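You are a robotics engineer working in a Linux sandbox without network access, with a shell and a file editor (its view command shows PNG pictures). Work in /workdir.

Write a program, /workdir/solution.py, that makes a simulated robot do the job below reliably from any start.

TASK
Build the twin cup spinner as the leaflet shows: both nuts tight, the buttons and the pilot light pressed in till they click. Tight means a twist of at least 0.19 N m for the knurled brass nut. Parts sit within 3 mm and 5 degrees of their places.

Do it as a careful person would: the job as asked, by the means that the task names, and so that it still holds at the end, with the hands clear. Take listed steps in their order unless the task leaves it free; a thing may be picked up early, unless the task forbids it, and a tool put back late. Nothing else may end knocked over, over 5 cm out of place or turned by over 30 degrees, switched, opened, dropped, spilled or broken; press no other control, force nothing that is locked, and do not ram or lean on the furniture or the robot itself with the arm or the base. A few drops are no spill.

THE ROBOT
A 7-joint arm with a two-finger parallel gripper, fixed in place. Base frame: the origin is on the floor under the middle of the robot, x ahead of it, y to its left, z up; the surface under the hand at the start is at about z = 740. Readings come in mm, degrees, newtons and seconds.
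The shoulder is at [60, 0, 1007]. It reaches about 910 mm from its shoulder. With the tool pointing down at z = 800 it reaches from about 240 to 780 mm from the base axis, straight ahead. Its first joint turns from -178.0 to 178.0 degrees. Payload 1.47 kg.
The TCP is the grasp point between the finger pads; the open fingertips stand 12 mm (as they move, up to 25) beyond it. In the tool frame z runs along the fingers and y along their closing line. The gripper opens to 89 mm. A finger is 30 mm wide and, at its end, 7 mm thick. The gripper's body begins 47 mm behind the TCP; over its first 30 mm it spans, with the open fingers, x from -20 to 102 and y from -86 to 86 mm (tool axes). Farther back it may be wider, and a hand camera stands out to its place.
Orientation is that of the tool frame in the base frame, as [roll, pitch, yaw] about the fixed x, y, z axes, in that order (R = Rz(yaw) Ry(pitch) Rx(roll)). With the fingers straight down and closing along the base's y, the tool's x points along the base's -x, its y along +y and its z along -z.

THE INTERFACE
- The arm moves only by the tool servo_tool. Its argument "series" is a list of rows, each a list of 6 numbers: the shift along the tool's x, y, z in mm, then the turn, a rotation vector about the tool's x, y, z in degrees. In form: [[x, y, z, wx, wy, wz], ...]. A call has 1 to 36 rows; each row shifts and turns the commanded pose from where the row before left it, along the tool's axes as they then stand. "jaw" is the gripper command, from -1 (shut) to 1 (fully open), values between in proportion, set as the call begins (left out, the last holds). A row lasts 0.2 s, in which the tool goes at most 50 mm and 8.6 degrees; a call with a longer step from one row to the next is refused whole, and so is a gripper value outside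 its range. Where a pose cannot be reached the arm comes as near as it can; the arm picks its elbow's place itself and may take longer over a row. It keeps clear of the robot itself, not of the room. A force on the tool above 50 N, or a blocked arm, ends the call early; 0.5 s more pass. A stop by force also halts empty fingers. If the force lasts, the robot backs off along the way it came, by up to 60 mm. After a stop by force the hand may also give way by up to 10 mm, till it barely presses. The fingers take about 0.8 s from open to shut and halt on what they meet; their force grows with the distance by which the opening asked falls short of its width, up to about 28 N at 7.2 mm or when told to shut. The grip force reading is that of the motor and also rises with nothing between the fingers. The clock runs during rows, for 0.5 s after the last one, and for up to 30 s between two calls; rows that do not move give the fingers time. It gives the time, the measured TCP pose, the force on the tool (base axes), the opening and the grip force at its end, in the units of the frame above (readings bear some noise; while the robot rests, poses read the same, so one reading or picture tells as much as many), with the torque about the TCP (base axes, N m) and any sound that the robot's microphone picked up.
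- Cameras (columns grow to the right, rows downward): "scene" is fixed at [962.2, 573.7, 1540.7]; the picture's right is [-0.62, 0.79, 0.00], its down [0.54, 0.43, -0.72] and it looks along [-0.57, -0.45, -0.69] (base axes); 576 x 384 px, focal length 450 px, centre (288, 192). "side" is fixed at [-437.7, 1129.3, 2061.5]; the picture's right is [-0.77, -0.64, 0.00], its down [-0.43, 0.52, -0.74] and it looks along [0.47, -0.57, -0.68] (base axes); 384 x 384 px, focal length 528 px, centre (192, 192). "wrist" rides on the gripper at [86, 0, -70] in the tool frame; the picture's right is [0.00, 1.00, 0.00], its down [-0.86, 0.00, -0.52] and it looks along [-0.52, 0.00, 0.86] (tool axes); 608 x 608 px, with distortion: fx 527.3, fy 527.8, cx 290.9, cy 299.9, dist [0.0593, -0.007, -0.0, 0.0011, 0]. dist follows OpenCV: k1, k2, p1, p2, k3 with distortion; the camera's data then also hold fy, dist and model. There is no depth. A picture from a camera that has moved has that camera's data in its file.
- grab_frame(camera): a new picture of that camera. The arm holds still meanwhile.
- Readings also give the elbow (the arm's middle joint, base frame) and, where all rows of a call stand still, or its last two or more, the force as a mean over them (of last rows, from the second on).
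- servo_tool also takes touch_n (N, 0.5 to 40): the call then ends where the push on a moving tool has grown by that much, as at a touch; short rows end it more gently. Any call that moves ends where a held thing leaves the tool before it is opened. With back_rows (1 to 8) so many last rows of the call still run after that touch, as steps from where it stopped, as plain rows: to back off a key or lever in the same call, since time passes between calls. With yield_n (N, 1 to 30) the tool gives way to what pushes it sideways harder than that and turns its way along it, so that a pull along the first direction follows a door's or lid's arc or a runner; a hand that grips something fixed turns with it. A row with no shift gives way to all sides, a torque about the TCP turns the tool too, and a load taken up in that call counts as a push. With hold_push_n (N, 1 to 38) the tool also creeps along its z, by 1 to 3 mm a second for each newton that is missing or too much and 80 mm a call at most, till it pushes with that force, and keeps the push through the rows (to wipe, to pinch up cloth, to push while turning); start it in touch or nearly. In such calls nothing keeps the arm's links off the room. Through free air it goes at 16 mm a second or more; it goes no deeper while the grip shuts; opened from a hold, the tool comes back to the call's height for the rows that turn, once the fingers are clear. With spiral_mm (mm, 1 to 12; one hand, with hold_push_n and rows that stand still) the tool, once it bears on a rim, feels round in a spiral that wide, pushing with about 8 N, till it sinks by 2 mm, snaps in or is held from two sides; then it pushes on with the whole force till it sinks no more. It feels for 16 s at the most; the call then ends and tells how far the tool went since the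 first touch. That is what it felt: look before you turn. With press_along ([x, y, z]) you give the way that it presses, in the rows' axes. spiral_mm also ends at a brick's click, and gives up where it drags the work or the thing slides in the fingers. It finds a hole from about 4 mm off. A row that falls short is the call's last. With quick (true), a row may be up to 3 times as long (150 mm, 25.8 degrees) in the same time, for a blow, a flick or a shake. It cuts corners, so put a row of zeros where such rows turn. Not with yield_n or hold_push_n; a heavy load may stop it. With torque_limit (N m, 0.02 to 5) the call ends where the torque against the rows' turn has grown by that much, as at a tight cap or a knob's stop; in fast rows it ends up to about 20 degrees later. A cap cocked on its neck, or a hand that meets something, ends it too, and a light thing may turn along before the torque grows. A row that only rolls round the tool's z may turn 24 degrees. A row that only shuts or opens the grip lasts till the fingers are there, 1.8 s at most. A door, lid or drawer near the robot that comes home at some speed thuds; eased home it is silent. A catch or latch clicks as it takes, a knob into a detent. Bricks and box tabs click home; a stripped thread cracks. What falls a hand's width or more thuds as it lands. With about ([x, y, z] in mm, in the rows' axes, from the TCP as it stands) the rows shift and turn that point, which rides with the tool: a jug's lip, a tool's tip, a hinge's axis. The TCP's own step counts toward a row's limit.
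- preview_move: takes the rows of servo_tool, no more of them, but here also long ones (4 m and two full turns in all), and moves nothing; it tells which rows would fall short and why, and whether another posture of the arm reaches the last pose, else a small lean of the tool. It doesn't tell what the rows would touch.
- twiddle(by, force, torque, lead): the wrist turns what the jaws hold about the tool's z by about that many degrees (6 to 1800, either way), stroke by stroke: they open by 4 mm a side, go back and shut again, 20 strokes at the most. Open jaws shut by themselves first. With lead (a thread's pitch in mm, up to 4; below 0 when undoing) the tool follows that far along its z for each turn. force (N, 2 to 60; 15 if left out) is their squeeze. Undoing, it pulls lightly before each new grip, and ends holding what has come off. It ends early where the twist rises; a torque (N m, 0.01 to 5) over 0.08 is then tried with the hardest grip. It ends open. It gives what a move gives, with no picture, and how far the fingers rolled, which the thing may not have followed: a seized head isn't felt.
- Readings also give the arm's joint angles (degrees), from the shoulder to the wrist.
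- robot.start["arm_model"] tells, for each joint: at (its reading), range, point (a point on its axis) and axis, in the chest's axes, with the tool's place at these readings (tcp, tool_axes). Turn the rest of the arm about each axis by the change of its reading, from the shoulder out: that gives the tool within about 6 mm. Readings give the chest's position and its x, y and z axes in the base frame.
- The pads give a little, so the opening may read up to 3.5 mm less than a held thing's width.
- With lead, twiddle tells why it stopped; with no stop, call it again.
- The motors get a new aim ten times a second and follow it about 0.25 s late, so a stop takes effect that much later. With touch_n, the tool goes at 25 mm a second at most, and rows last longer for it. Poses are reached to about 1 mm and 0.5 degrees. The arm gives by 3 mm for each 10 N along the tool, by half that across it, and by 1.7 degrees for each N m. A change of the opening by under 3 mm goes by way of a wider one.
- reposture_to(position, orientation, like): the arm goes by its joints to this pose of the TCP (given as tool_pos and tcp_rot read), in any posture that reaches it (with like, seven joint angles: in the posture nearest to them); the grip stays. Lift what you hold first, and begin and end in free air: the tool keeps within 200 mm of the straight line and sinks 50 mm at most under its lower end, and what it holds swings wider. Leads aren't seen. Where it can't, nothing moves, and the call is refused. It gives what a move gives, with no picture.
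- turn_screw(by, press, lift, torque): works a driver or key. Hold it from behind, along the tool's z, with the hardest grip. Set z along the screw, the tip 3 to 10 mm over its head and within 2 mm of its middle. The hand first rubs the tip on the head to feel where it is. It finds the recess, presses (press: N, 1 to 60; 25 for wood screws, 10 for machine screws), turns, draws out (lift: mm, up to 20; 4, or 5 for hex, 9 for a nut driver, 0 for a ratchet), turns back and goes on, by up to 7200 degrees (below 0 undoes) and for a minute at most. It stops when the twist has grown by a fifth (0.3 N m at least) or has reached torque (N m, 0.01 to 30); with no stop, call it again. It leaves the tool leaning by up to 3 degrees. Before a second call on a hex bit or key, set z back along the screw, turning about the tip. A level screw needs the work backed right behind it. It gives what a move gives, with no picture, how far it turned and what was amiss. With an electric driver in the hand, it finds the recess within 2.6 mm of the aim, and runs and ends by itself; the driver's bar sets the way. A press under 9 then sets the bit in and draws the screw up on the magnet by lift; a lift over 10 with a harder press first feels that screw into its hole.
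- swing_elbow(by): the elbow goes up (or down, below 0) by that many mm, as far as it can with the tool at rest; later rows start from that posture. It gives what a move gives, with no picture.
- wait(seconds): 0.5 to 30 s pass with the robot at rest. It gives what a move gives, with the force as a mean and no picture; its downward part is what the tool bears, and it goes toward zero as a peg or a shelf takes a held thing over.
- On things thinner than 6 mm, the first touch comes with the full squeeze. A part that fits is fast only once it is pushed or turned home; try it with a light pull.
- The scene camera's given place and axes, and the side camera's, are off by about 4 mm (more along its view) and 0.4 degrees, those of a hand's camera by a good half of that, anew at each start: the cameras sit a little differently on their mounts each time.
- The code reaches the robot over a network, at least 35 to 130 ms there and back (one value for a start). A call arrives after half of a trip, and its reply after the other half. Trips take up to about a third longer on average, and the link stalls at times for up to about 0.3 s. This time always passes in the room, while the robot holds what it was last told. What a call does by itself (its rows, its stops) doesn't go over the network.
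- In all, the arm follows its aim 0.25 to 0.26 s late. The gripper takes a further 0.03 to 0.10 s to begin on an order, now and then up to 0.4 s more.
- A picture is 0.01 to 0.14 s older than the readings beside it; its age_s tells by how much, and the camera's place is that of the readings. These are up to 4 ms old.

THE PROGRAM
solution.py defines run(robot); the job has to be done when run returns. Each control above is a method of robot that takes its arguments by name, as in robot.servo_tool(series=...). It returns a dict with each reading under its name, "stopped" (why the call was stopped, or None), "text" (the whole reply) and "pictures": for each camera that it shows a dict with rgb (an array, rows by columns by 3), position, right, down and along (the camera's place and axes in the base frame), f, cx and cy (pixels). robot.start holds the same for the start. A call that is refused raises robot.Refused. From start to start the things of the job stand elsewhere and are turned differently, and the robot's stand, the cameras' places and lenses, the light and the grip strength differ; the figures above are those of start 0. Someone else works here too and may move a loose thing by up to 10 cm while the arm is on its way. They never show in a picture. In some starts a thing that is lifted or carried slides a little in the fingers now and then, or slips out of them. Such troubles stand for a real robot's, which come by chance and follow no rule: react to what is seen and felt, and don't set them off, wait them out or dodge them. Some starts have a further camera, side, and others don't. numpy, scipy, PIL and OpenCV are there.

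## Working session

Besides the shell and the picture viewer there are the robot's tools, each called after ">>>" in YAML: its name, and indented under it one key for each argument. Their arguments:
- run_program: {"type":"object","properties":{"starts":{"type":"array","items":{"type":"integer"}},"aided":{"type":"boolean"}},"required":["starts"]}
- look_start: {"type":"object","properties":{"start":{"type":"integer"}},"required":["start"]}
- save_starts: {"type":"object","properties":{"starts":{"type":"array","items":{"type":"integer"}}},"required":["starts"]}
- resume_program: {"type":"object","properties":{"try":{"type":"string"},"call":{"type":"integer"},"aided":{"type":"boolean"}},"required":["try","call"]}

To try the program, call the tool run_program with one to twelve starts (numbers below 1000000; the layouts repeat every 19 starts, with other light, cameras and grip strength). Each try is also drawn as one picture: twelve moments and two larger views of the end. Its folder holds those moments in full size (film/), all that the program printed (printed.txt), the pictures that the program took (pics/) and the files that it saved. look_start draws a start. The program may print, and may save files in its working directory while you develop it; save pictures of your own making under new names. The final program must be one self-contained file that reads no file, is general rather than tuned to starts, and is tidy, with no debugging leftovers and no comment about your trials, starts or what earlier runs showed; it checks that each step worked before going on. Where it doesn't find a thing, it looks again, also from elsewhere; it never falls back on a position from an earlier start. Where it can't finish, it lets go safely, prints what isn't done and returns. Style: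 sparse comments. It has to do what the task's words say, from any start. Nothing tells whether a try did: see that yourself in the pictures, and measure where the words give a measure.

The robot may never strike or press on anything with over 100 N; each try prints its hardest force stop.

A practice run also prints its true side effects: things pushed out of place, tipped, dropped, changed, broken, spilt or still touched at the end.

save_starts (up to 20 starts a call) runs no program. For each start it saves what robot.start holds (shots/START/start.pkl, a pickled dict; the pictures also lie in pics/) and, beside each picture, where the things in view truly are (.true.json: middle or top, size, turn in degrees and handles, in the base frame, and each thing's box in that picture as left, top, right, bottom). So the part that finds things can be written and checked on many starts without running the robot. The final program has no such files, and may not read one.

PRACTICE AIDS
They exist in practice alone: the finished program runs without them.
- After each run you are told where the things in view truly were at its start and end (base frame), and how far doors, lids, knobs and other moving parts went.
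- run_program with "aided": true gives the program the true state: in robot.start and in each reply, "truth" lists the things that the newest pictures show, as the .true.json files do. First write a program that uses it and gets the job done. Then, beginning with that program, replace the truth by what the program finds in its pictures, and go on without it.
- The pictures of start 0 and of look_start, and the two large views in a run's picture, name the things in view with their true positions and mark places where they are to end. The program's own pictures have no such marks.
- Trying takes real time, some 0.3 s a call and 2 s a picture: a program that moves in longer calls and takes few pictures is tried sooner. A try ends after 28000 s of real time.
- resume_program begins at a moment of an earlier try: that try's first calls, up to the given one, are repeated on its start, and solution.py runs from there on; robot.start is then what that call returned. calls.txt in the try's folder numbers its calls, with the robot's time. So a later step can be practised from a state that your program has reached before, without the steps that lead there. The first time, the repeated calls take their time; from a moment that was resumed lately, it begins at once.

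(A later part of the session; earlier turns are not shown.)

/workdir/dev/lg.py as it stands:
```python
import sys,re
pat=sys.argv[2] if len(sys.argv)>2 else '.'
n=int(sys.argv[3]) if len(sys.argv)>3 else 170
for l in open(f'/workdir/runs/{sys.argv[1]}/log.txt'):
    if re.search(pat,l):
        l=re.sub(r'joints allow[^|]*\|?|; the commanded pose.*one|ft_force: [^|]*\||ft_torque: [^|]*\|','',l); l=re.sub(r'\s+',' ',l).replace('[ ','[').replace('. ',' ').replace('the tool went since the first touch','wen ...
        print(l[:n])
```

```bash
cd /workdir && cat src/g_bench.py
```

```text
# ---------------------------------------------------------------- the bench

class Relief:
    """Heights over the work frame, one for each square millimetre."""
    CORNER = np.array([-450, -750])

    def __init__(self, z=None):
        self.z = np.full((950, 1600), TABLE, np.float32) if z is None else z

    def plus(self, things):
        z = self.z.copy()
        for shape, T in things:
            cloud = apply(T, shape.cloud)[:, :2] - self.CORNER
            (i, j), (k, l) = np.clip([cloud.min(0) - 4, cloud.max(0) + 5], 0, z.shape).astype(int)
            if k > i and l > j:
                z[i:k, j:l] = np.maximum(z[i:k, j:l], self.top(shape, T.tobytes(), i, j, k, l))
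        return Relief(z)

    @staticmethod
    @functools.lru_cache(80)
    def top(shape, T, i, j, k, l):
        back, far = inv(np.frombuffer(T).reshape(4, 4)), 1e5
        cells = np.mgrid[i:k, j:l, 0:1].reshape(3, -1).T + np.r_[Relief.CORNER, 0.0]
        eye = cells.mean(0) + far * Z
        rays = unit(cells - eye)
        depth = [shape.cast(apply(back, eye), some @ back[:3, :3].T)[0] for some in np.array_split(rays, len(rays) // 20000 + 1)]
        return (far + np.concatenate(depth) * rays[:, 2]).reshape(k - i, l - j).astype(np.float32)

    def grown(self, margin):
        size = 2 * margin + 1
        kernel = cv2.getStructuringElement(cv2.MORPH_ELLIPSE if margin < 7 else cv2.MORPH_RECT, (size, size))
        return Relief(cv2.dilate(self.z, kernel))

    def under(self, points):
        cell = np.clip(np.rint(points[..., :2]).astype(int) - self.CORNER, 0, np.array(self.z.shape) - 1)
        return self.z[cell[..., 0], cell[..., 1]]

    def room(self, points):
        """How far the points could sink before they touch."""
        return (points[..., 2] - self.under(points)).min(-1)


def on_table(p, margin=-12):
    return (np.abs(p[..., 0] - 84) < 316 - margin) & (np.abs(p[..., 1]) < 685 - margin)


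def blobs(view, stuff):
    """Middles and areas, in pixels, of the patches of a colour."""
    mask = likeness(stuff, view.smooth[::2, ::2] * view.camera.gain) > 0.5
    mask = cv2.morphologyEx(mask.astype(np.uint8), cv2.MORPH_OPEN, np.ones((2, 2)))
    found = {}
    for gap in (3, 13) if stuff == "yellow" else (3,):
        _, _, stats, middles = cv2.connectedComponentsWithStats(cv2.morphologyEx(mask, cv2.MORPH_CLOSE, np.ones((gap, gap))))
        found.update({tuple(np.round(2 * m - 1)): 4 * row[4] for m, row in zip(middles[1:], stats[1:]) if row[4] > 8})
    return [(np.array(middle), area) for middle, area in found.items()]


class Search:
    """Looks for parts of one kind in some pictures, among things whose places are known."""

    def __init__(self, kind, views, others):
        self.kind, self.shape, self.views, self.others = kind, kind.shape, views, others
        self.ground = Relief().plus(others)
        self.support = self.ground.plus([(RACKS, np.eye(4))])
        self.found = []

    def landed(self, T, ray, floor=0):
        """The pose slid along a line of sight till it rests on something near the floor's height."""
        cloud = apply(T, self.shape.cloud[::3])
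        shift = ray * (floor + TABLE - cloud[:, 2].min()) / ray[2]
        for _ in range(2):
            ground = self.ground.under(cloud + shift)
            shift += ray * np.max((ground - cloud[:, 2] - shift[2])[ground < floor + 60], initial=0) / ray[2]
        return shifted(T, shift)

    def floor(self, view, middle):
        """The height of the hood's top where a pixel shows something on it, and that of the board elsewhere."""
        top = self.ground.under(view.at_height(middle, 108))[0]
        return top if top > 90 else 0

    def by_colour(self, view, stuff, middle, pixels):
        shape, ray, floor = self.shape, view.rays(middle)[0], self.floor(view, middle)
        spot = view.at_height(middle, floor + 6)[0]
        size = pixels * (norm(spot - view.eye) / view.focal[0]) ** 2 * (ray @ view.T[:3, 2]) ** 3
        whole = (shape.stuff[shape.skin_of] == stuff).sum() * (1.6 * shape.pitch) ** 2
        taken = self.others + [(shape, T) for score, T in self.found if score > 0.45]
        if not (on_table(spot) and 0.03 < size / whole < 1.1 and view.shows(spot[None], taken)[0]):
            return []
        guesses = []
        for R in self.kind.attitudes:
            points, stuffs, area = facing(shape, pose(spot, R), view)
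            mark = stuffs == stuff
            if 0.4 < area[mark].sum() / size < 4:
                T = self.landed(pose(2 * spot - np.average(points[mark], 0, area[mark]), R), ray, floor)
                colours = view.colours(view.project(points + T[:3, 3] - spot))
                cover = min(1, area[mark].sum() / size * (norm(spot - view.eye) / norm(T[:3, 3] - view.eye)) ** 2)
                guesses.append((cover * blend([colouring(shape, colours, stuffs, area)]), T))
        return best(guesses, 30)

    def by_top(self, view, up):
        """Slides the outline of the part's top over the picture, rectified at that height."""
        shape, R = self.shape, swing(up, Z)
        points, tangents = (a @ R.T for a in shape.outline(400 * up, 1 / view.focal[0])[:2])
        level = np.median(points[:, 2])
        points, tangents = (a[np.abs(points[:, 2] - level) < 12] for a in (points, tangents))
        height = level - (shape.cloud @ up).min() - 3
        n = 400 if shape.radius < 45 else 256 if shape.radius < 60 else 200
        step = 1.3 * (view.eye[2] - height) / n
        cells = np.mgrid[0:n, 0:n, 0:1][..., 0].transpose(1, 2, 0) - np.array([n / 2, n / 2, 0])
        plane = view.at_height(view.size / 2, height)[0] + step * cells
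        uv = view.project(plane)
        image = cv2.GaussianBlur(view.colours(uv), (0, 0), 0.6)
        slope = cv2.Sobel(image, -1, 0, 1) + 1j * cv2.Sobel(image, -1, 1, 0)
        field = (slope ** 2).sum(2) * ((uv > 2) & (uv < view.size - 3)).all(2)
        spectrum = fft2(field / (np.abs(field) + (0.25 * (image[..., 1] + 40)) ** 2))
        spectrum *= np.exp(-14 * np.add.outer(fftfreq(n) ** 2, fftfreq(n) ** 2)).astype(np.float32)
        same = sum(angle(S @ up, up) < 1 for S in self.kind.turns)
        count = 1 if same > 4 else int(2.2 * norm(points[:, :2], axis=1).max() / step / same)
        top, yaws = np.zeros((n, n), np.float32), np.zeros((n, n))
        for yaw in np.arange(count) * 360 / same / count:
            template = np.zeros((n, n), np.complex64)
            i, j = np.rint((points @ turn(Z, yaw).T)[:, :2] / step).astype(int).T % n
            template[i, j] = -(tangents @ turn(Z, yaw).T @ (1, 1j, 0)) ** 2
            score = ifft2(spectrum * fft2(template).conj()).real
            yaws[score > top], top = yaw, np.maximum(top, score)
        peaks = np.argwhere((top == cv2.dilate(top, np.ones((15, 15)))) & (top > 0))
        return [pose(plane[i, j] - level * Z, turn(Z, yaws[i, j]) @ R)
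                for i, j in best([(top[i, j], (i, j)) for i, j in peaks], 5)]

    def rating(self, T):
        cloud = apply(T, self.shape.cloud)
        if not on_table(T[:3, 3]) or any(norm(T[:3, 3] - at[:3, 3]) < shape.radius + self.shape.radius
                                         and np.mean(shape.distance(apply(inv(at), cloud[::4])) < -1.5) > 0.12
                                         for shape, at in self.others):
            return 0.0
        floating, views = max(0, self.support.room(cloud) - 2), self.facing(T)
        return agreement(self.shape, T, views, self.others) / (1 + (floating / 12) ** 2) * (1 if views[1:] else 0.75)

    def facing(self, T):
        return [view for view in self.views if view.shows(apply(T, self.shape.edge[::5])).mean() > 0.3]

    def exposed(self, T):
        """Whether a part at T would show well in two of the pictures."""
        return sum(view.shows(apply(T, self.shape.edge[::5]), self.others).mean() > 0.4 for view in self.views) > 1

    def try_out(self, view, guesses, count):
        rough = [(agreement(self.shape, T, [view], self.others, 5), T) for T in guesses if on_table(T[:3, 3])]
        for T in best([guess for guess in rough if guess[0] > 0.15], count):
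            T = fit(self.shape, T, [view], (6, 6, 2, 6, 6, 15), (8, 4), self.others)
            T = fit(self.shape, T, self.facing(T) or [view], (4, 4, 5, 10, 10, 10), (9, 5, 3, 2), self.others)
            self.found.append((self.rating(T), T))

    def refined(self, T):
        return fit(self.shape, T, self.views, (6, 6, 6, 15, 15, 15), (14, 8, 4, 2), self.others)

    def settle(self, guess):
        """The best pose near a guess, its rating, and by how much it beats its lookalikes."""
        kind, shape = self.kind, self.shape
        T = self.refined(guess)
        self.found.append((self.rating(T), T))
        self.run(1)
        T = best([row for row in self.found if gap(row[1], guess)[0] < 20 + shape.radius / 2] or self.found, 1)[0]
        for _ in range(2):
            rivals = [self.refined(T @ pose(R=R)) for R in [np.eye(3), *kind.lookalikes]]
            ratings = [self.rating(T) for T in rivals]
            if ratings[0] == max(ratings):
                break
            T = rivals[np.argmax(ratings)]
        rivals = [(rating, T) for rating, T in zip(ratings, rivals) if rating >= 0.6 * max(ratings)]
        leads = [(min([duel(shape, (T, other), self.views, self.others) for _, other in rivals
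                       if kind.apart(other, T)[1] > 12], default=99) + 20 * (rating - max(ratings)), T) for rating, T in rivals]
        lead, T = max(leads, key=lambda row: row[0])
        if gap(kind.levelled(T), T)[1] < 1 + 80 / shape.radius:
            T = fit(shape, kind.levelled(T), self.views, (2, 2, 2, 0.01, 0.01, 3), (3, 2), self.others)
        return T, self.rating(T), lead

    def distinct(self, least):
        kept = []
        for score, T in sorted(self.found, key=lambda row: -row[0]):
            cloud = apply(T, self.shape.cloud[::3])
            if score > least and all(np.mean(self.shape.distance(apply(inv(at), cloud)) < 1) < 0.08 for _, at in kept):
                kept.append((score, T))
        return kept

    def run(self, count):
        for stuff in self.kind.marks:
            patches = [(-norm(middle - view.size * (0.5, 0.42)), (view, stuff, middle, pixels))
                       for view in self.views for middle, pixels in blobs(view, stuff)]
            for patch in best(patches, 150):
                if len(self.distinct(0.45)) < count:
                    self.try_out(patch[0], self.by_colour(*patch), 6)
        for up in self.kind.rests if self.kind.flat_top else ():
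            if len(self.distinct(0.45)) < count:
                for view in (view for view in self.views if angle(view.T[:3, 2], -Z) < 28):
                    guesses = [self.landed(T, unit(T[:3, 3] - view.eye)) for T in self.by_top(view, up)]
                    self.try_out(view, guesses, 3)
        return self.distinct(0.05)[:count + 1]


def in_fingers(kind, grasp, view):
    """How a part sits in the fingers, where it may have slid, and how well the picture bears that out."""
    shape, tool = kind.close_up, view.tool
    firm = fit(shape, tool @ grasp, [view], (1, 0.3, 1, 0.5, 2, 0.5), (12, 6, 3), axes=tool[:3, :3])
    slides = [tool @ pose((x, 0, z + 15), turn(Y, pitch)) @ pose(-15 * Z) @ grasp
              for x in range(-12, 13, 4) for z in range(-8, 13, 4) for pitch in (-20, -8, 0, 8, 20)]
    slides = [fit(shape, T, [view], (4, 0.3, 4, 0.5, 8, 0.5), (18, 10, 5, 3), axes=tool[:3, :3])
              for T in [firm] + best([(agreement(shape, T, [view], reach=10), T) for T in slides], 6)]
    score, T = max(((agreement(shape, T, [view], reach=3), T) for T in slides), key=lambda row: row[0])
    as_it_was = agreement(shape, firm, [view], reach=3)
    if score > (0.95 if gap(firm, tool @ grasp)[0] > 1.3 else 1.25) * as_it_was:
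        return inv(tool) @ kind.nearest(T, firm), score
    return inv(tool) @ firm, as_it_was
```

```bash
cd /workdir && cat src/d_see.py
```

```text
# ---------------------------------------------------------------- pictures

# stuff: hue, half its range, least chroma
TINTS = {"red": (8, 21, 0.5), "pink": (-18, 19, 0.28), "purple": (-47, 24, 0.28), "green": (145, 38, 0.35),
         "orange": (58, 10, 0.8), "yellow": (81, 12, 0.6), "brass": (83, 17, 0.56)}
WOOD = np.array([180, 153, 118])


def likeness(stuff, rgb):
    """How much colours look like a stuff, from 0 to 1; None for a stuff with no colour of its own."""
    if stuff not in TINTS and stuff not in ("black", "grey", "white"):
        return None
    logs = np.log(rgb + 4)
    a, b = logs[..., 0] - logs[..., 1], logs[..., 1] - logs[..., 2]
    chroma, light = np.hypot(a, b), rgb[..., 1]
    if stuff in TINTS:
        hue, half, least = TINTS[stuff]
        off = np.abs(wrap(np.degrees(np.arctan2(b, a)) - hue))
        return ramp(off, half + 4, half - 4) * ramp(chroma, 0.8 * least, 1.2 * least)
    if stuff == "black":
        return ramp(light, 100, 60) * ramp(chroma, 0.7, 0.45)
    return ramp(chroma, 0.36, 0.22) * (ramp(light, 50, 100) if stuff == "white" else ramp(light, 190, 150))


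def sample(image, uv):
    flat = np.ascontiguousarray(uv, np.float32).reshape(-1, uv.shape[-2], 2)
    out = cv2.remap(image, flat, None, cv2.INTER_LINEAR, borderMode=cv2.BORDER_REPLICATE)
    return out.reshape(uv.shape[:-1] + image.shape[2:])


class Camera:
    """What is known of the wrist camera: its mount, its colour gains and the work frame that it looks at."""

    def __init__(self, picture, tool):
        self.mount = inv(tool) @ pose(picture["position"], frame_yz(np.array(picture["down"]), picture["along"]))
        self.gain = np.ones(3, np.float32)
        self.work = np.eye(4)


class View:
    def __init__(self, picture, camera, hand, width):
        self.rgb, self.camera, self.hand, self.fingers = picture["rgb"], camera, hand, fingers(round(width))
        self.focal = np.array([picture["f"], picture.get("fy", picture["f"])])
        self.centre = np.array([picture["cx"], picture["cy"]])
        self.dist = np.array(picture.get("dist", np.zeros(5)), float)
        self.size = np.array(self.rgb.shape[1::-1])
        self.smooth = cv2.GaussianBlur(self.rgb.astype(np.float32), (0, 0), 0.7)

    @property
    def tool(self):
        return inv(self.camera.work) @ self.hand

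    @property
    def T(self):
        return self.tool @ self.camera.mount

    @property
    def eye(self):
        return self.T[:3, 3]

    def colours(self, uv):
        return sample(self.smooth, uv) * self.camera.gain

    def project(self, points):
        local = apply(inv(self.T), points)
        depth = np.maximum(local[..., 2], 5)
        x, y = np.clip(local[..., 0] / depth, -1.5, 1.5), np.clip(local[..., 1] / depth, -1.5, 1.5)
        k1, k2, p1, p2, k3 = self.dist
        r2 = x * x + y * y
        radial = 1 + r2 * (k1 + r2 * (k2 + r2 * k3))
        return np.stack([x * radial + 2 * p1 * x * y + p2 * (r2 + 2 * x * x),
                         y * radial + 2 * p2 * x * y + p1 * (r2 + 2 * y * y)], -1) * self.focal + self.centre

    def rays(self, uv):
        K = np.array([[self.focal[0], 0, self.centre[0]], [0, self.focal[1], self.centre[1]], [0, 0, 1]])
        xy = cv2.undistortPoints(np.array(uv, float).reshape(-1, 1, 2), K, self.dist)[:, 0]
        return unit(np.column_stack([xy, np.ones(len(xy))])) @ self.T[:3, :3].T

    def at_height(self, uv, z):
        rays = self.rays(uv)
        return self.eye + rays * ((z - self.eye[2]) / np.minimum(rays[:, 2], -0.05))[:, None]

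    def shows(self, points, others=()):
        """Which points lie in the picture, hidden neither by the fingers nor by other shapes."""
        uv, eye = self.project(points), self.eye
        seen = ((uv > 3) & (uv < self.size - 4)).all(1)
        if not seen.any():
            return seen
        middle = points[seen].mean(0)
        ray, spread = unit(middle - eye), norm(points[seen] - middle, axis=1).max()
        for shape, T in [(self.fingers, self.tool), *others]:
            if seen.any() and norm(np.cross(T[:3, 3] - eye, ray)) < shape.radius + spread:
                back = inv(T)
                shrink = -0.3 if shape is self.fingers else 0.8
                seen[seen] = ~shape.hides(apply(back, eye), apply(back, points[seen]), shrink)
        return seen


Edges = collections.namedtuple("Edges", "points pixels normal offset worth sure")


def match(shape, T, view, reach, others):
    """Seeks the shape's edges in a picture, up to reach pixels across their run."""
    points, tangents, sides, _ = shape.outline(apply(inv(T), view.eye), 1 / view.focal[0])
    seen = view.shows(apply(T, points), others)
    if seen.sum() < 4:
        return None
    points, tangents, sides = points[seen], tangents[seen], sides[seen]
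    uv = view.project(apply(T, points))
    along = unit(view.project(apply(T, points + 0.1 * tangents)) - uv)
    normal = along[:, ::-1] * (-1, 1)
    steps = np.arange(-reach - 2.5, reach + 2.6, 0.5)
    lines = uv[:, None] + steps[:, None] * normal[:, None]
    left, middle, right = view.colours(np.array([lines + k * along[:, None] for k in (-1.5, 0, 1.5)]))
    profile, steps = (left + middle + right) / 3, steps[4:-4]
    slope = profile[:, 5:-3] - profile[:, 3:-5]
    steep = norm(slope, axis=2)
    sure = (steep - 0.5 * norm((right - left)[:, 4:-4], axis=2) - 1) / (profile[:, 4:-4, 1] + 40)
    sure = np.maximum(sure, 0) / (np.abs(sure) + 0.04)
    sure[:, 1:-1] *= (steep[:, 1:-1] >= steep[:, 2:]) & (steep[:, 1:-1] > steep[:, :-2])
    sure[:, [0, -1]] = 0
    dark = np.isin(sides, ("black", "hole"))
    sure[slope.sum(2) * (1.0 * dark[:, :1] - dark[:, 1:]) < 0] *= 0.2
    border = sides[:, 0] != sides[:, 1]
    for stuff in set(sides[border].flat):
        rows = border & (sides == stuff).any(1)
        like = likeness(stuff, profile[rows])
        if like is not None:
            first = sides[rows, :1] == stuff
            inner, outer = np.where(first, like[:, :-8], like[:, 8:]), np.where(first, like[:, 8:], like[:, :-8])
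            trust = 0.75 if stuff in TINTS else 0.4
            outer *= ~(sides[rows] == "hole").any(1, keepdims=True) * (1 if stuff in TINTS else 0.3)
            sure[rows] *= (1 - trust * (1 - inner)) * (1 - 0.8 * trust * outer)
    row, k = np.arange(len(uv)), (sure * np.exp(-(steps / reach) ** 2)).argmax(1).clip(1, len(steps) - 2)
    a, b, c = steep[row, k - 1], steep[row, k], steep[row, k + 1]
    offset = steps[k] + np.clip(0.25 * (a - c) / np.minimum(a - 2 * b + c, -1e-6), -0.25, 0.25)
    return Edges(points, uv + offset[:, None] * normal, normal, offset, np.where(border, 1, 0.5), sure[row, k])


def fit(shape, T, views, slack, reaches=(6, 3, 2), others=(), axes=np.eye(3), mount_slack=(1e-4, 1e-4), prior=None):
    """Lays the shape's edges on the pictures; slack is how far it may be off along and about the axes."""
    camera, prior = views[0].camera, T if prior is None else prior
    slack = np.r_[slack, np.repeat(mount_slack, 3)] * np.tile(np.repeat([1, np.pi / 180], 3), 2)
    mount = camera.mount
    for reach in reaches:
        found = [(view, match(shape, T, view, reach, others)) for view in views]
        for _ in range(3):
            moved = inv(mount) @ camera.mount
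            H = np.diag(slack ** -2.0)
            g = H @ np.r_[(T[:3, 3] - prior[:3, 3]) @ axes, rotvec(T[:3, :3] @ prior[:3, :3].T) @ axes,
                          moved[:3, 3], rotvec(moved[:3, :3])]
            for view, edges in found:
                if edges is None:
                    continue
                points, pixels, normal, _, worth, sure = edges
                C, points = view.T, apply(T, points)
                miss = ((view.project(points) - pixels) * normal).sum(1)
                local = apply(inv(C), points)
                pull = np.column_stack([normal, -(normal * local[:, :2]).sum(1) / local[:, 2]])
                pull *= view.focal[0] / local[:, 2:]
                force = pull @ C[:3, :3].T
                J = np.hstack([force @ axes, np.cross(points - T[:3, 3], force) @ axes, -pull, -np.cross(local, pull)])
                scale = max(0.7, reach / 2.5)
                weight = worth * sure / (scale ** 2 + miss ** 2) / 3
                H += J.T @ (J * weight[:, None])
                g += J.T @ (weight * miss)
            step = -np.linalg.solve(H, g)
            T = pose(T[:3, 3] + axes @ step[:3], Rotation.from_rotvec(axes @ step[3:6]).as_matrix() @ T[:3, :3])
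            if mount_slack[0] > 0.01:
                camera.mount = camera.mount @ small_pose(step[6:])
    return T


def facing(shape, T, view):
    """The skin that faces the camera: points, their stuff and how large they look."""
    eye = apply(inv(T), view.eye)
    area = (unit(eye - shape.skin) * shape.normal).sum(1)
    front = area > 0.15
    front[front] = ~shape.hides(eye, shape.skin[front])
    return apply(T, shape.skin[front]), shape.stuff[shape.skin_of[front]], area[front] * (1.6 * shape.pitch) ** 2


def colouring(shape, colours, stuffs, area):
    """For each stuff, how much of its skin has a fitting colour, and how much shows."""
    tally = {}
    for stuff in set(stuffs):
        rows = stuffs == stuff
        like = likeness(stuff, colours[rows])
        if like is None:
            foreign = [likeness(other, colours[rows]) for other in set(shape.stuff) & set(TINTS)]
            if stuff == "hole" or not foreign:
                continue
            like = 1 - 0.6 * np.max(foreign, 0)
        tally[stuff] = np.array([like @ area[rows], area[rows].sum()])
    return tally


def blend(tallies):
    sums = [sum(tally.get(stuff, 0) for tally in tallies) for stuff in set().union(*tallies)]
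    return np.average([good / total for good, total in sums], weights=[total ** 0.5 for _, total in sums]) if sums else 1.0


def hits(edges, reach):
    return np.minimum(1, 1.5 * edges.sure) * np.exp(-(1.2 * edges.offset / reach) ** 2)


def agreement(shape, T, views, others=(), reach=2):
    """How well the pictures bear out a pose, from 0 to 1."""
    found, expected, tallies = 0.0, 3.0, []
    for view in views:
        edges = match(shape, T, view, reach, others)
        if edges is None:
            continue
        parallel = (edges.normal @ edges.normal.T) ** 40 @ edges.worth
        found += np.average(hits(edges, reach), weights=edges.worth / np.sqrt(parallel)) * edges.worth.sum()
        expected += edges.worth.sum()
        points, stuffs, area = facing(shape, T, view)
        seen = view.shows(points, others)
        if seen.any():
            tallies.append(colouring(shape, view.colours(view.project(points[seen])), stuffs[seen], area[seen]))
    return found / expected * blend(tallies)


def duel(shape, poses, views, others):
    """By how many edge points the first of two poses beats the second, where their outlines differ."""
    lead = 0.0
    for view in views:
        both = [match(shape, T, view, 3, others) for T in poses]
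        if all(both):
            a, b = (view.project(apply(T, edges.points)) for T, edges in zip(poses, both))
            span = 0.8 * shape.pitch * view.focal[0] / norm(poses[0][:3, 3] - view.eye)
            for sign, edges, apart in ((1, both[0], b - a[:, None]), (-1, both[1], a - b[:, None])):
                shared = (np.abs(apart @ edges.normal[..., None])[..., 0] < 2) & (norm(apart, axis=2) < span + 2)
                lead += sign * (hits(edges, 3) - 0.3 * edges.worth ** 0.5)[~shared.any(1)].sum()
    return lead
```

```bash
cd /workdir && python3 dev/lg.py 015_start34 'DROP|TROUBLE|SKIPPED|spot|inspect (motor|spacer)|plan (motor|spacer)|shove' 190 | sed -n '11,60p'; ls runs/015_start33 runs/015_start33/pics | head -20; ls runs/015_start33/pics | wc -l; ls dev
```

```text
[78|353s] inspect motor [172.4 341.6 13.7 -0 0 -107.7] 0.76 23.19 [23, 24] 
[78|359s] plan motor True [171.4 338.4 43.3 -180 -30 72.3] [42 102.7 91.5 180 -30 90 ] 46 64.00 16.00 
[88|373s] DROP motor [171.2 341.9 108.9 -0.1 -0.3 -107.7] 
[91|374s] TROUBLE dropped 
[119|406s] spot motor [((0.6), [396.0, 315.0, 21.0])] 
[125|413s] inspect motor [-15.3 459.2 13.8 -0 0 -86.7] 0.60 16.89 [35, 36] 
[125|413s] plan motor True [-33.9 470.1 56.9 -180 0 3.3] [24 118 105.1 180 0 0 ] 20 38.00 70 
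[157|450s] inspect motor [397.5 315.3 20.2 -0 -47.3 10 ] 0.76 26.31 [41, 42] 
[157|453s] TROUBLE there is no way to take the motor 
[181|474s] inspect motor [397.4 315.4 20.2 -0.3 -47.4 10 ] 0.74 24.58 [47, 48] 
[181|476s] TROUBLE there is no way to take the motor 
[198|489s] SKIPPED motor 
[204|494s] inspect spacer tube [-80.3 320 46.9 -0 0 -1.5] 0.66 99.00 [53, 54] 
[204|500s] plan spacer tube True [-80.3 320 95.9 -180 0 28.5] [84 124 102.1 180 0 15 ] 14 32.00 0.00 
[215|515s] DROP spacer tube [42.6 199.4 171.1 -0.3 -0.2 -160.4] 
[218|517s] TROUBLE dropped 
[245|540s] spot spacer tube [((0.4), [-56.0, 148.0, 5.0]), ((0.21), [64.0, 191.0, 46.0])] 
[251|546s] inspect spacer tube [-57.4 148.2 5.5 -0 -90 -0 ] 0.37 99.00 [65, 66] 
[256|550s] inspect spacer tube [-57.9 148.8 3 -178.6 -86.2 177.6] 0.00 99.00 [65, 66, 67] 
[269|561s] spot spacer tube [((0.38), [-6.0, 148.0, 6.0]), ((0.29), [-224.0, 103.0, -17.0])] 
[275|565s] inspect spacer tube [-8.6 147.6 4.6 -0 -90 -0 ] 0.28 99.00 [72, 73] 
[280|569s] inspect spacer tube [-8.6 148.5 3.6 0.1 -90 0 ] 0.23 99.00 [72, 73, 74] 
[285|572s] inspect spacer tube [-8.8 148.6 3.6 179.8 -90 -179.4] 0.27 99.00 [72, 73, 74, 75] 
[288|575s] inspect spacer tube [-8.8 148.6 3.5 0.4 -90 0 ] 0.30 99.00 [72, 73, 74, 75, 76] 
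[300|584s] spot spacer tube [((0.49), [71.0, 331.0, 5.0]), ((0.4), [-58.0, 148.0, 4.0])] 
[306|590s] inspect spacer tube [69.5 331.6 7.1 86.9 -83.4 -7.5] 0.68 99.00 [81, 82] 
[306|593s] plan spacer tube False [65.6 295.8 31.2 -173.4 0.4 79.4] [-143 498.8 18.8 180 0 60 ] 14 32.00 125 
[316|604s] TROUBLE stopped in row 3: the held thing left the tool 
[346|634s] spot spacer tube [((0.8), [-80.0, 380.0, 47.0]), ((0.15), [61.0, 356.0, 49.0])] 
[352|639s] inspect spacer tube [-79.9 379.9 46.8 -0 -0 -0.3] 0.83 99.00 [93, 94] 
[358|656s] inspect spacer tube [-80.2 380.3 46.9 -0 -0 -0.4] 0.78 99.00 [95, 96] 
[358|666s] TROUBLE there is no way to take the spacer tube 
[379|687s] inspect spacer tube [-79.9 380.1 46.8 -0 0 -0 ] 0.69 99.00 [101, 102] 
[385|715s] inspect spacer tube [-80.1 380 47.1 -0 0 -0.2] 0.75 99.00 [103, 104] 
[385|744s] TROUBLE there is no way to take the spacer tube 
[400|763s] SKIPPED spacer tube 
[406|769s] inspect spacer tube [-80.2 380 46.8 -0 0 -2.9] 0.71 99.00 [109, 110] 
[406|823s] TROUBLE there is no way to take the spacer tube 
[428|849s] inspect spacer tube [-80 380.2 47 -0 0 -2.8] 0.77 99.00 [115, 116] 
[428|942s] TROUBLE there is no way to take the spacer tube 
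[443|962s] SKIPPED spacer tube 
[460|994s] DROP hood [8.8 184.9 184.9 0.2 -0.3 -90.2] 
[463|996s] TROUBLE dropped 
[490|1027s] spot hood [((0.7), [8.0, 187.0, 48.0])] 
[537|1101s] DROP nut [11.6 362.8 36.2 0.2 -0 -148.5] 
[540|1103s] TROUBLE dropped 
[569|1129s] spot nut [((0.82), [12.0, 363.0, 7.0])] 
[834|1744s] TROUBLE the fingers met something beside the button 
[865|1779s] TROUBLE stopped in row 8: the held thing left the tool 
[893|1802s] spot button [((0.54), [132.0, 397.0, 11.0])] 
runs/015_start33:
calls.txt
film
film.png
log.pkl
log.txt
pics
printed.txt
solution.py

runs/015_start33/pics:
000_scene.json
000_scene.png
000_side.json
000_side.png
000_wrist.json
000_wrist.png
005_wrist.json
005_wrist.png
009_wrist.json
760
adj.py
base.py
cal
data.py
drop.py
ed.py
h.py
hook.py
k.py
lg.py
measure.py
mont.py
mount0.npy
old_see.py
rep.py
src_bak_012
survey_prog.py
t1.py
t10.py
t11.py
t12.py
t13.py
t14.py
t2.py
t3.py
t4.py
t5.py
t6.py
t7.py
t8.py
t9.py
tri.py
x1.py
```

```bash
cd /workdir && python3 dev/lg.py 015_start28 'DROP|TROUBLE|SKIPPED|spot|inspect (motor)|plan (motor)|shove' 190 | sed -n '8,60p'
```

```text
[66|246s] spot motor [((0.56), [-139.0, 478.0, 13.0]), ((0.54), [117.0, 303.0, 26.0]), ((0.06), [-122.0, 254.0, 40.0])] 
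[66|278s] spot roller [((0.56), [-55.0, -255.0, 14.0]), ((0.55), [-55.0, -195.0, 14.0]), ((0.52), [-55.0, -375.0, 14.0]), ((0.52), [-55.0, -315.0, 14.0]), ((0.11), [-129.0, 272.0, 16.0])] 
[66|336s] spot nut [((0.55), [-196.0, 348.0, 6.0]), ((0.43), [-132.0, 271.0, 7.0]), ((0.07), [-53.0, -375.0, 26.0])] 
[75|358s] inspect motor [116.4 303.2 25.8 -0 -0 -63.8] 0.67 29.18 [21, 22] 
[75|364s] plan motor True [89.9 303.4 68.1 180 -15 26.2] [18.3 118 104.3 180 -15 0 ] 20 26.00 70 
[87|381s] TROUBLE stopped in row 2: the held thing left the tool 
[114|408s] spot motor [((0.72), [-27.0, 24.0, 44.0])] 
[120|413s] inspect motor [-26.7 23.9 44 117.9 -49.5 148.8] 0.74 8.82 [33, 34] 
[136|433s] DROP roller post [-161.1 20.7 50.6 -0.2 -0.1 -90.2] 
[139|435s] TROUBLE dropped 
[169|462s] spot roller post [((0.63), [-161.0, 21.0, 23.0]), ((0.11), [-163.0, -41.0, 65.0])] 
[175|468s] inspect motor [-26.7 23.6 44.1 117.8 -49.5 149 ] 0.75 8.67 [47, 48] 
[175|470s] plan motor False [-29 30 46.9 -144.6 6.7 -81.5] [-154.2 -497.6 31.5 180 30 -30 ] 46 56.00 10.00 
[188|486s] TROUBLE the arm fell short 
[209|512s] inspect motor [-26.2 24.7 43.7 117 -49.2 149.7] 0.78 17.24 [51, 52] 
[209|514s] plan motor False [-28.6 31.1 46.4 -144.1 6.9 -81.3] [-154.9 -500 31.5 180 30 0 ] 46 56.00 10.00 
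[216|522s] TROUBLE the fingers met something beside the motor 
[231|537s] inspect motor [-25.8 24.9 44 116.7 -49.4 149.9] 0.73 7.54 [54, 55] 
[234|540s] inspect motor [-25.9 24.8 44 116.8 -49.2 149.8] 0.75 16.68 [54, 55, 56] 
[234|540s] plan motor False [-28.3 31.2 46.7 -144 7.1 -81.4] [-154.9 -500 31.5 180 30 0 ] 46 56.00 10.00 
[246|554s] DROP motor [-25 25.2 94.2 118.5 -50.1 148.5] 
[249|556s] TROUBLE dropped 
[274|580s] inspect motor [-139.2 477.4 13.8 -0 -0 127.1] 0.57 27.95 [63, 64] 
[274|580s] plan motor True [-146.3 457 56.9 -180 -0 37.1] [60 118 105.1 -180 0 -180 ] 20 38.00 70 
[284|593s] TROUBLE stopped in row 7: the held thing left the tool 
[312|636s] spot motor [((0.11), [-85.0, 396.0, 34.0]), ((0.07), [-242.0, 340.0, 28.0]), ((0.07), [-94.0, 401.0, 88.0])] 
[372|712s] spot roller post [((0.71), [-128.0, 11.0, 24.0]), ((0.17), [-162.0, -40.0, 74.0])] 
[372|794s] spot motor [((0.72), [-6.0, 5.0, 44.0]), ((0.24), [-83.0, -8.0, 56.0]), ((0.16), [32.0, -20.0, 56.0])] 
[378|814s] inspect motor [-5.6 5.4 43.9 8.9 -90 -88 ] 0.77 4.27 [95, 96] 
[381|818s] inspect motor [-5.5 5.4 43.9 0 -90 -79.1] 0.78 10.00 [95, 96, 97] 
[381|819s] plan motor False [-8.3 20.1 52.2 -180 0 -79.1] [-163 -492.5 34.3 180 0 -30 ] 46 56.00 10.00 
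[417|890s] inspect motor [-64.6 -30.1 58.8 -125.1 -44.8 -154 ] 0.21 6.34 [101, 102] 
[429|963s] spot motor [((0.21), [47.0, 216.0, 23.0]), ((0.17), [46.0, -7.0, 58.0])] 
[489|1104s] spot motor [((0.12), [47.0, -7.0, 57.0]), ((0.12), [-152.0, -248.0, 55.0])] 
[489|1104s] TROUBLE a motor was not found 
[511|1143s] inspect motor [-149 -500.7 26.3 -140.8 -90 110.7] 0.78 8.71 [131, 132] 
[511|1144s] plan motor True [-169.1 -489.1 28.4 -180 30 149.9] [42 103.9 85.1 180 -60 90 ] 46 64.00 5.00 
[524|1165s] TROUBLE stopped in row 36: the held thing left the tool 
[553|1230s] spot motor [((0.65), [138.0, -21.0, 18.0]), ((0.23), [50.0, 215.0, 23.0]), ((0.15), [104.0, 174.0, 35.0])] 
[553|1230s] SKIPPED motor 
[565|1275s] spot motor [((0.18), [-86.0, -4.0, 54.0]), ((0.16), [-109.0, -306.0, 34.0])] 
[625|1391s] spot motor [((0.14), [-84.0, -3.0, 55.0]), ((0.1), [48.0, -5.0, 54.0])] 
[625|1391s] TROUBLE a motor was not found 
[651|1459s] spot motor [((0.21), [34.0, -186.0, 73.0]), ((0.14), [-18.0, 169.0, 35.0])] 
[711|1576s] spot motor [((0.16), [-122.0, -356.0, 46.0]), ((0.14), [-161.0, -212.0, 37.0])] 
[711|1576s] TROUBLE a motor was not found 
[726|1602s] SKIPPED motor 
[1129|2508s] DROP button [-138.5 301.3 67.8 0.3 -1.1 -142.4] 
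[1132|2510s] TROUBLE dropped 
[1161|2542s] spot button [((0.66), [-172.0, 329.0, 10.0]), ((0.1), [-89.0, 132.0, 128.0])] 
[1335|2785s] DROP roller [-55.5 -193.8 50.9 -90 30 -179.9] 
[1338|2787s] TROUBLE dropped 
[1367|2818s] spot roller [((0.54), [-55.0, -195.0, 13.0])] 
```

```bash
cd /workdir && sed -n '78,89p;277,286p;514,526p' runs/015_start28/calls.txt | cut -c1-260; python3 dev/lg.py 015_start28 'closed|inhand|pregrasp' 190 | head -24; cat runs/015_start28/printed.txt | tail -5
```

```text
78 125.2 s wait
79 125.4 s grab_frame
80 128.7 s servo_tool
81 130.3 s servo_tool
82 132.5 s servo_tool
83 133.6 s wait
84 133.8 s grab_frame
85 137.3 s servo_tool
86 139.2 s reposture_to
87 140.2 s servo_tool
88 141.8 s wait
89 143.7 s reposture_to
277 465.9 s servo_tool
278 467.5 s servo_tool
279 469.7 s servo_tool
280 470.8 s wait
281 470.9 s grab_frame
282 475.0 s servo_tool
283 476.6 s wait
284 478.2 s reposture_to
285 479.6 s reposture_to
286 481.6 s servo_tool
514 874.5 s grab_frame
515 877.8 s servo_tool
516 879.4 s servo_tool
517 881.6 s servo_tool
518 882.7 s wait
519 882.8 s grab_frame
520 886.4 s servo_tool
521 894.2 s servo_tool
522 895.9 s wait
523 899.1 s servo_tool
524 900.9 s reposture_to
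525 902.3 s reposture_to
526 904.3 s servo_tool
[79|368s] pregrasp [0 -0.2 0.2 0 -0.1 -0 ] 0.74 [23] 
[81|370s] closed 19.90 20 [0.2 -0.3 -0.7 0.2 -0 0 ] [-0.7, -0.2, -0.4] 
[84|377s] inhand [-0.4 -0.4 -0.1] [0.05 0.27 -0.07] 0.69 19.90 [24] 
[130|425s] pregrasp [-0 -0 -0 0 0.1 0 ] 0.82 [37] 
[132|427s] closed 9.90 10 [1.2 -0.2 0 -0.2 -0 0.1] [-0.1, -0.1, 0.6] 
[135|431s] inhand [0 -0.2 0.1] [-0.12 0.05 0.04] 0.84 9.90 [38] 
[180|474s] pregrasp [0.1 -0.1 0.1 -0.1 -0.1 -0 ] 0.68 [49] 
[182|477s] closed 45.60 46 [0.8 0.1 1 -0 0 0.1] [-0.6, 0.2, -0.3] 
[185|482s] inhand [-0.1 0.3 -0.1] [-0.34 0.03 0.33] 0.71 45.60 [50] 
[215|519s] pregrasp [0.1 0.2 -0.1 0.1 0 0.1] 0.70 [53] 
[240|545s] pregrasp [-0 -0.2 0.1 -0.1 -0 0 ] 0.70 [57] 
[242|548s] closed 46.10 46 [0 -2.2 -2.4 -0.4 -0.1 0 ] [0.2, 1.0, 2.7] 
[245|553s] inhand [-1.4 0.2 0.1] [1.07 -0.23 1.13] 0.70 46.10 [58] 
[278|584s] pregrasp [0.2 -0 0.3 -0 0 0.1] 0.80 [65] 
[280|586s] closed 20.00 20 [0.1 0.8 -1.1 -0.1 0.2 0.2] [-0.7, 0.1, 0.7] 
[283|590s] inhand [0.8 0.1 0.1] [-0.38 -0.32 -0.21] 0.70 20.00 [66] 
[386|824s] pregrasp [0.1 0 0.1 -0 0.2 -0 ] 0.84 [98] 
[388|827s] closed 46.10 46 [0.9 0.3 -0.7 -0 0.1 -0.2] [0.1, 0.7, 0.3] 
[391|832s] inhand [0.1 0.3 -0.1] [-0.15 0.09 -0.02] 0.71 46.10 [99] 
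[397|841s] inhand [0 -0 0.] [-0.01 0.01 -0.02] 0.76 46.10 [100] 
[516|1150s] pregrasp [-0.2 -0 -0 -0 0 -0 ] 0.86 [133] 
[518|1152s] closed 46.00 46 [-0.5 0.9 0.1 -0.2 0.1 -0.1] [-0.2, 0.0, 0.0] 
[521|1157s] inhand [0.2 0.1 -0 ] [-0.11 0.1 0.11] 0.71 46.00 [134] 
[736|1619s] pregrasp [-0.1 0.1 -0.2 -0 -0 -0 ] 0.68 [201] 
```

```bash
cd /workdir && python3 dev/lg.py 015_start30 'DROP|TROUBLE|SKIPPED|spot|plan|shove|spiral|board|foam' 210 | sed -n '11,140p' | cut -c1-210
```

```text
[74|315s] plan motor False [54.5 403 51 -180 -30 12.1] [-147.6 -225 50.8 180 -30 0 ] 46 64.00 0.00 
[84|334s] TROUBLE stopped in row 5: the held thing left the tool 
[100|350s] board [0.1 0.5 0 -0 -0 0.1] 0.76 0.69 
[112|371s] spot motor [((0.62), [39.0, 470.0, 11.0])] 
[124|392s] plan spacer tube False [-79.9 380.2 95.8 180 0 44.7] [-135 -250 96.1 180 0 -15 ] 14 32.00 0.00 
[159|428s] plan motor False [29.7 449.6 34 -180 -45 67 ] [-172.2 -150 45.2 180 -45 -0 ] 52 70.00 60 
[192|470s] plan motor False [-162.4 -120 54.7 -180 30 90.4] [-181.9 -138 55 180 -60 -0 ] 20 38.00 60 
[203|483s] TROUBLE the held thing left the tool 
[218|495s] board [0.1 0.1 0 0 -0 0 ] 0.81 0.80 
[230|517s] spot motor [((0.52), [-152.0, -155.0, 27.0])] 
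[236|527s] plan motor True [-148.2 -153.9 55.2 -180 30 20.8] [42 102.7 91.5 180 30 -90 ] 46 64.00 16.00 
[272|565s] plan motor True [-129.1 441.8 52.8 -180 -15 51.1] [-64.9 118 101.4 180 -15 0 ] 20 38.00 65 
[297|611s] spiral [-1.14 -0.84 -0.95] mean force: [0.83, -0.39, 4.19] | width: 20.1 | went: [-0.3, -2.0, -0.5] 
[309|627s] plan motor True [-27.2 115.7 104.8 -180 0 0.9] [-24 118 105.1 180 0 0 ] 20 38.00 70 
[332|676s] spiral [0.25 -1.95 12.21] mean force: [0.4, -1.16, 4.63] | width: 19.6 | went: [0.1, -1.7, 0.0] 
[349|700s] spiral [-2.82 -1.58 -0.33] mean force: [0.52, -1.18, 3.65] | width: 19.6 | went: [-1.6, -3.6, -12.5] | stopped in row 10: it sank and bears again, or is held from two sides 
[360|712s] plan motor True [-27.4 116.9 105.2 180 0 1.1] [-24 118 105.1 180 0 0 ] 20 38.00 70 
[385|767s] spiral [-1.56 -0.57 -0.57] mean force: [0.59, -1.42, 4.06] | width: 20.1 | went: [-1.4, -2.1, -12.7] | stopped in row 10: it sank and bears again, or is held from two sides 
[400|787s] plan motor True [-26.9 116.7 105.3 -180 0 1.5] [-24 118 105.1 180 0 0 ] 20 38.00 70 
[420|833s] spiral [-2.31 -0.69 -0.46] mean force: [0.84, -1.33, 4.14] | width: 20.0 | went: [-2.1, -3.0, -12.9] | stopped in row 10: it sank and bears again, or is held from two sides 
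[435|846s] plan motor True [-27.4 116.5 105.2 180 0 1.1] [-24 118 105.1 180 0 0 ] 20 38.00 70 
[454|881s] spiral [-2.7 -0.67 0.26] mean force: [-1.26, -2.63, 3.24] | width: 19.9 | went: [-1.3, -2.3, -12.4] | stopped in row 10: it sank and bears again, or is held from two sides 
[469|901s] plan motor True [-26.9 116.8 105.2 180 0 1.6] [-24 118 105.1 180 0 0 ] 20 38.00 70 
[492|941s] spiral [-1.71 -1.46 0.04] mean force: [-1.69, -2.98, 3.0] | width: 20.1 | went: [0.0, -2.2, -12.2] | stopped in row 10: it sank and bears again, or is held from two sides 
[503|951s] plan motor True [-26.7 117 105.2 180 0 1 ] [-24 118 105.1 180 0 0 ] 20 38.00 70 
[520|983s] spiral [-2 -0.84 -0.3 ] mean force: [0.85, -1.08, 3.57] | width: 20.1 | went: [-1.4, -2.1, -12.8] | stopped in row 10: it sank and bears again, or is held from two sides 
[535|1000s] plan motor True [-27.1 116.8 105.2 180 0 1.2] [-24 118 105.1 180 0 0 ] 20 38.00 70 
[556|1038s] spiral [-2.19 -0.29 0.23] mean force: [-0.74, -2.39, 3.5] | width: 19.9 | went: [-0.9, -1.9, -12.3] | stopped in row 10: it sank and bears again, or is held from two sides 
[567|1050s] plan motor True [-26.6 116.8 104.7 180 0 1.2] [-24 118 105.1 180 0 0 ] 20 38.00 70 
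[591|1085s] spiral [-2.08 -2.65 -0.57] mean force: [-0.35, -0.28, 2.77] | width: 19.9 | went: [0.2, -2.1, -12.9] | stopped in row 10: it sank and bears again, or is held from two sides 
[595|1088s] SKIPPED motor 
[603|1099s] plan spacer tube True [-83.2 318.2 96.1 180 -15 33 ] [80.7 123.1 101.6 180 -15 15 ] 14 32.00 0.00 
[622|1131s] spiral [-2.57 -0.34 32.67] mean force: [-0.62, -0.79, 1.29] | width: 14.0 | went: [-2.3, -3.6, -80.2] 
[640|1184s] spiral [-3.24 0.15 -0.39] mean force: [-0.44, -1.23, 4.32] | width: 14.0 | went: [-1.3, -1.1, -0.2] 
[652|1199s] plan spacer tube True [-135.5 -249.9 95.8 -180 -0 -13.4] [-84 124 102.1 180 0 -0 ] 14 32.00 0.00 
[662|1211s] DROP spacer tube [-75.7 -106.7 117.3 0.2 0.1 172.1] 
[665|1213s] TROUBLE dropped 
[681|1228s] board [-1.3 -1.3 0 -0 -0 0.8] 0.77 0.40 
[693|1239s] spot spacer tube [((0.44), [-130.0, -96.0, 13.0]), ((0.38), [6.0, -250.0, 46.0])] 
[699|1249s] plan spacer tube True [-168.4 -95.4 30.9 -178.5 -34.8 -1.2] [-107.8 124 88.9 180 60 180 ] 14 32.00 22.00 
[720|1311s] spiral [0.96 0.02 -0.34] mean force: [0.88, 1.18, 4.17] | width: 13.3 | went: [0.7, 0.2, -0.7] 
[732|1325s] plan hood True [14 219.7 92.7 -177.7 0.1 -0.7] [0 124 99.2 180 0 0 ] 53 71.00 0.00 
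[761|1372s] plan nut False [150.4 296.4 20.7 177.1 -45.7 2.8] [-141.5 -223.2 28.7 -172.2 -60.3 -22.2] 25.20 43.20 10.00 
[789|1404s] plan nut True [-132.2 -224.1 29.2 -180 -15 -25.5] [83.8 123.9 133.1 180 -15 15 ] 25.20 43.20 5.00 
[942|1754s] board [0.3 -0.1 0 -0 -0 -0 ] 0.72 0.69 
[949|1763s] plan nut False [-193.3 447.3 14.8 180 -60 58.6] [-116 -216.9 30.7 180 15 30 ] 25.20 43.20 133 
[977|1799s] plan nut False [-147.7 -224.1 27.4 -180 -60 29 ] [-121.5 -229.9 29.9 180 15 -30 ] 25.20 43.20 10.00 
[989|1814s] TROUBLE stopped in row 3: the held thing left the tool 
[1008|1829s] board [0.6 -0.1 0 -0 -0 -0.1] 0.77 0.68 
[1020|1839s] spot nut [((0.52), [-160.0, -160.0, 13.0])] 
[1026|1849s] plan nut False [-176.3 -168.3 26.9 180 -60 25.7] [-120.1 -225 29.9 180 15 -0 ] 25.20 43.20 10.00 
[1042|1871s] TROUBLE the nut met something on its way 
[1058|1886s] board [0.2 -0.2 0 -0 -0 -0.1] 0.75 0.73 
[1070|1896s] spot nut [((0.77), [-130.0, -225.0, 7.0])] 
[1076|1902s] plan nut True [-129.7 -225.3 28.6 -180 0 -52.1] [-84 124 132.5 180 0 15 ] 25.20 43.20 0.00 
[1142|2082s] board [0.2 0 0 -0 0 -0.1] 0.74 0.73 
[1150|2092s] plan pilot light True [-183.1 274.3 33.6 -179.7 8.8 100.3] [0.7 124.4 129.6 180 0 15 ] 17 35.00 0.00 
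[1162|2105s] DROP pilot light [-185.5 272.2 108.2 -0.3 -7 -79.8] 
[1165|2107s] TROUBLE dropped 
[1180|2121s] board [0.3 -0.1 -0 0 -0 -0.1] 0.75 0.74 
[1192|2132s] spot pilot light [((0.8), [-186.0, 273.0, 11.0])] 
[1198|2140s] plan pilot light True [-185.4 272.6 32.8 180 -0 38.3] [0.7 124.4 129.6 180 0 45 ] 17 35.00 0.00 
[1234|2184s] plan button True [-180 131.5 33.2 180 -0 132.9] [43.5 125.6 129.7 180 0 15 ] 21 39.00 5.00 
[1244|2197s] DROP button [-177.5 128 69.5 0.1 -1.1 -47.4] 
[1247|2199s] TROUBLE dropped 
[1265|2212s] board [0.3 -0 0 -0 -0 -0 ] 0.79 0.75 
[1277|2222s] spot button [((0.79), [-178.0, 128.0, 11.0])] 
[1283|2230s] plan button True [-177.4 128 32.6 180 -0 148.8] [38.7 124.3 129.7 180 0 -15 ] 21 39.00 0.00 
[1319|2283s] plan button True [-118.1 318.3 32.8 -180 -0 40.2] [-37.3 124.5 129.7 180 0 15 ] 21 39.00 0.00 
[1356|2329s] plan roller post True [-157.4 23.6 44.3 180 0 179.2] [42 -12 51 180 0 0.] 10 28.00 0.00 
[1389|2371s] plan roller post True [-158.6 -46.5 45.4 -180 -0 -0.8] [-42 -12 51 180 0 0.] 10 28.00 0.00 
[1424|2412s] plan roller True [-55.8 -193 31.8 -180 -0 -0.8] [53.5 -12.5 65.4 180 0 0.3] 26.80 44.80 0.00 
[1460|2453s] plan roller True [-63.8 -252.7 32 180 -0 -0.9] [24.5 -12.6 65.4 180 -0 0.3] 26.80 44.80 7.00 
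[1470|2467s] DROP roller [-57 -253.1 41.5 -89.9 -30 179 ] 
[1473|2469s] TROUBLE dropped 
[1489|2485s] board [0.2 -0 0 -0 -0 -0.1] 0.73 0.73 
[1501|2498s] spot roller [((0.54), [-57.0, -253.0, 14.0])] 
[1507|2508s] plan roller True [-61.4 -253.2 35.7 -179.8 7.2 -2.5] [14.9 -12.6 62.1 180 -30 0.3] 26.80 44.80 12.00 
[1542|2551s] plan roller True [-57.5 -312.9 32 -180 -0 -0.7] [-30.4 -12 65.4 180 0 0.4] 26.80 44.80 0.00 
[1555|2567s] TROUBLE the roller is not in the fingers as it was 
[1573|2583s] board [0.2 0 0 -0 -0 -0.1] 0.72 0.72 
[1580|2595s] plan roller True [-58.2 -372.8 31.8 180 0 -1.2] [-39.3 -12.1 63 180 -30 0.4] 26.80 44.80 0.00 
[1620|2641s] spot roller [((0.6), [-18.0, -153.0, 9.0])] 
[1626|2659s] plan roller False [-18.3 -163.4 30.3 -180 0 -89.3] [-121.6 -220.2 30 180 0 30 ] 18 28.00 120 
[1659|2698s] plan roller True [-133.3 -218.9 26.9 -180 -0 -59.4] [-59.4 -12.2 65.4 180 0 0.4] 26.80 44.80 7.00 
[1691|2734s] plan drip pan True [-186.7 -391.3 28.8 -180 0 -87.3] [42 -86 34.7 180 0 -90 ] 54 72.00 0.00 
[1702|2749s] DROP drip pan [-7.7 -213.4 90.2 -0.1 0.4 91 ] 
[1705|2751s] TROUBLE dropped 
[1721|2767s] board [0.1 -0.1 0 -0 -0 -0.1] 0.71 0.70 
[1733|2779s] spot drip pan [((0.55), [-46.0, -204.0, 14.0])] 
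[1739|2786s] plan drip pan False [-55.2 -173.6 38.8 156 -28.9 -45.8] [-142.3 -132.3 75.4 180 45 -30 ] 54 72.00 55 
[1780|2830s] spot drip pan [((0.69), [-103.0, -157.0, 11.0])] 
[1786|2837s] plan drip pan True [-103.9 -159.7 31.8 -171.9 0.4 -23.3] [42 -86 34.7 -180 0 90 ] 54 72.00 0.00 
[1821|2884s] plan drip pan True [-108.6 -457.2 22.7 -178.5 8.3 -78.8] [-42 -86 34.7 180 0 -90 ] 54 72.00 0.00 
[1849|2921s] ==== place 18 foam arm robot time 3326.90 [45.1, 25.1, 0.6, 106.2, -0.4, 48.7, 90.0] 
[1857|2929s] inspect foam arm [13.1 -284 29.9 -90.6 -73.2 179.7] 0.62 -0.25 [348, 349] 
[1860|2933s] inspect foam arm [13 -284.2 29.7 -90 -6.8 179.2] 0.67 3.14 [348, 349, 350] 
[1863|2937s] inspect foam arm [13.1 -284 29.7 -0.8 -90 90 ] 0.67 6.12 [348, 349, 350, 351] 
[1866|2942s] inspect foam arm [13.1 -284.1 29.8 -2 -90 91.2] 0.65 8.43 [348, 349, 350, 351, 352] 
[1866|2943s] plan foam arm True [13.6 -246.1 46.9 -180 -0 -90.8] [41.5 21.5 81.1 180 0 -90 ] 21.80 39.80 0.00 
[1877|2963s] DROP foam arm [24.6 -251 123.5 150.1 -89.6 -60.5] 
[1880|2966s] TROUBLE dropped 
[1896|2984s] board [0.4 -0.4 0 -0 -0 -0.1] 0.57 0.53 
[1908|3008s] spot foam arm [((0.45), [32.0, -231.0, 38.0])] 
[1908|3008s] ==== place 18 foam arm robot time 3424.40 [28.6, 19.4, -2.4, 82.5, 0.8, 77.9, 145.6] 
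[1914|3014s] inspect foam arm [29.8 -228.1 48.1 -20.3 -84.3 112.1] 0.65 99.00 [363, 364] 
[1914|3015s] plan foam arm True [28 -188.7 61.6 178 5.3 91.7] [41.5 21.5 81.1 180 0 90 ] 21.80 39.80 0.00 
[1938|3055s] placed foam arm [0.05 0.16 -1.08] [1.1 0.5] 0.54 [368] 
[1938|3055s] SKIPPED foam arm 
[1952|3071s] board [0.2 -0 0 -0 -0 -0.1] 0.59 0.58 
[1952|3073s] audit foam arm [-0.27 0.43 -0.43] [0.66 0.57] 0.71 True [369, 370, 371, 372] 
```

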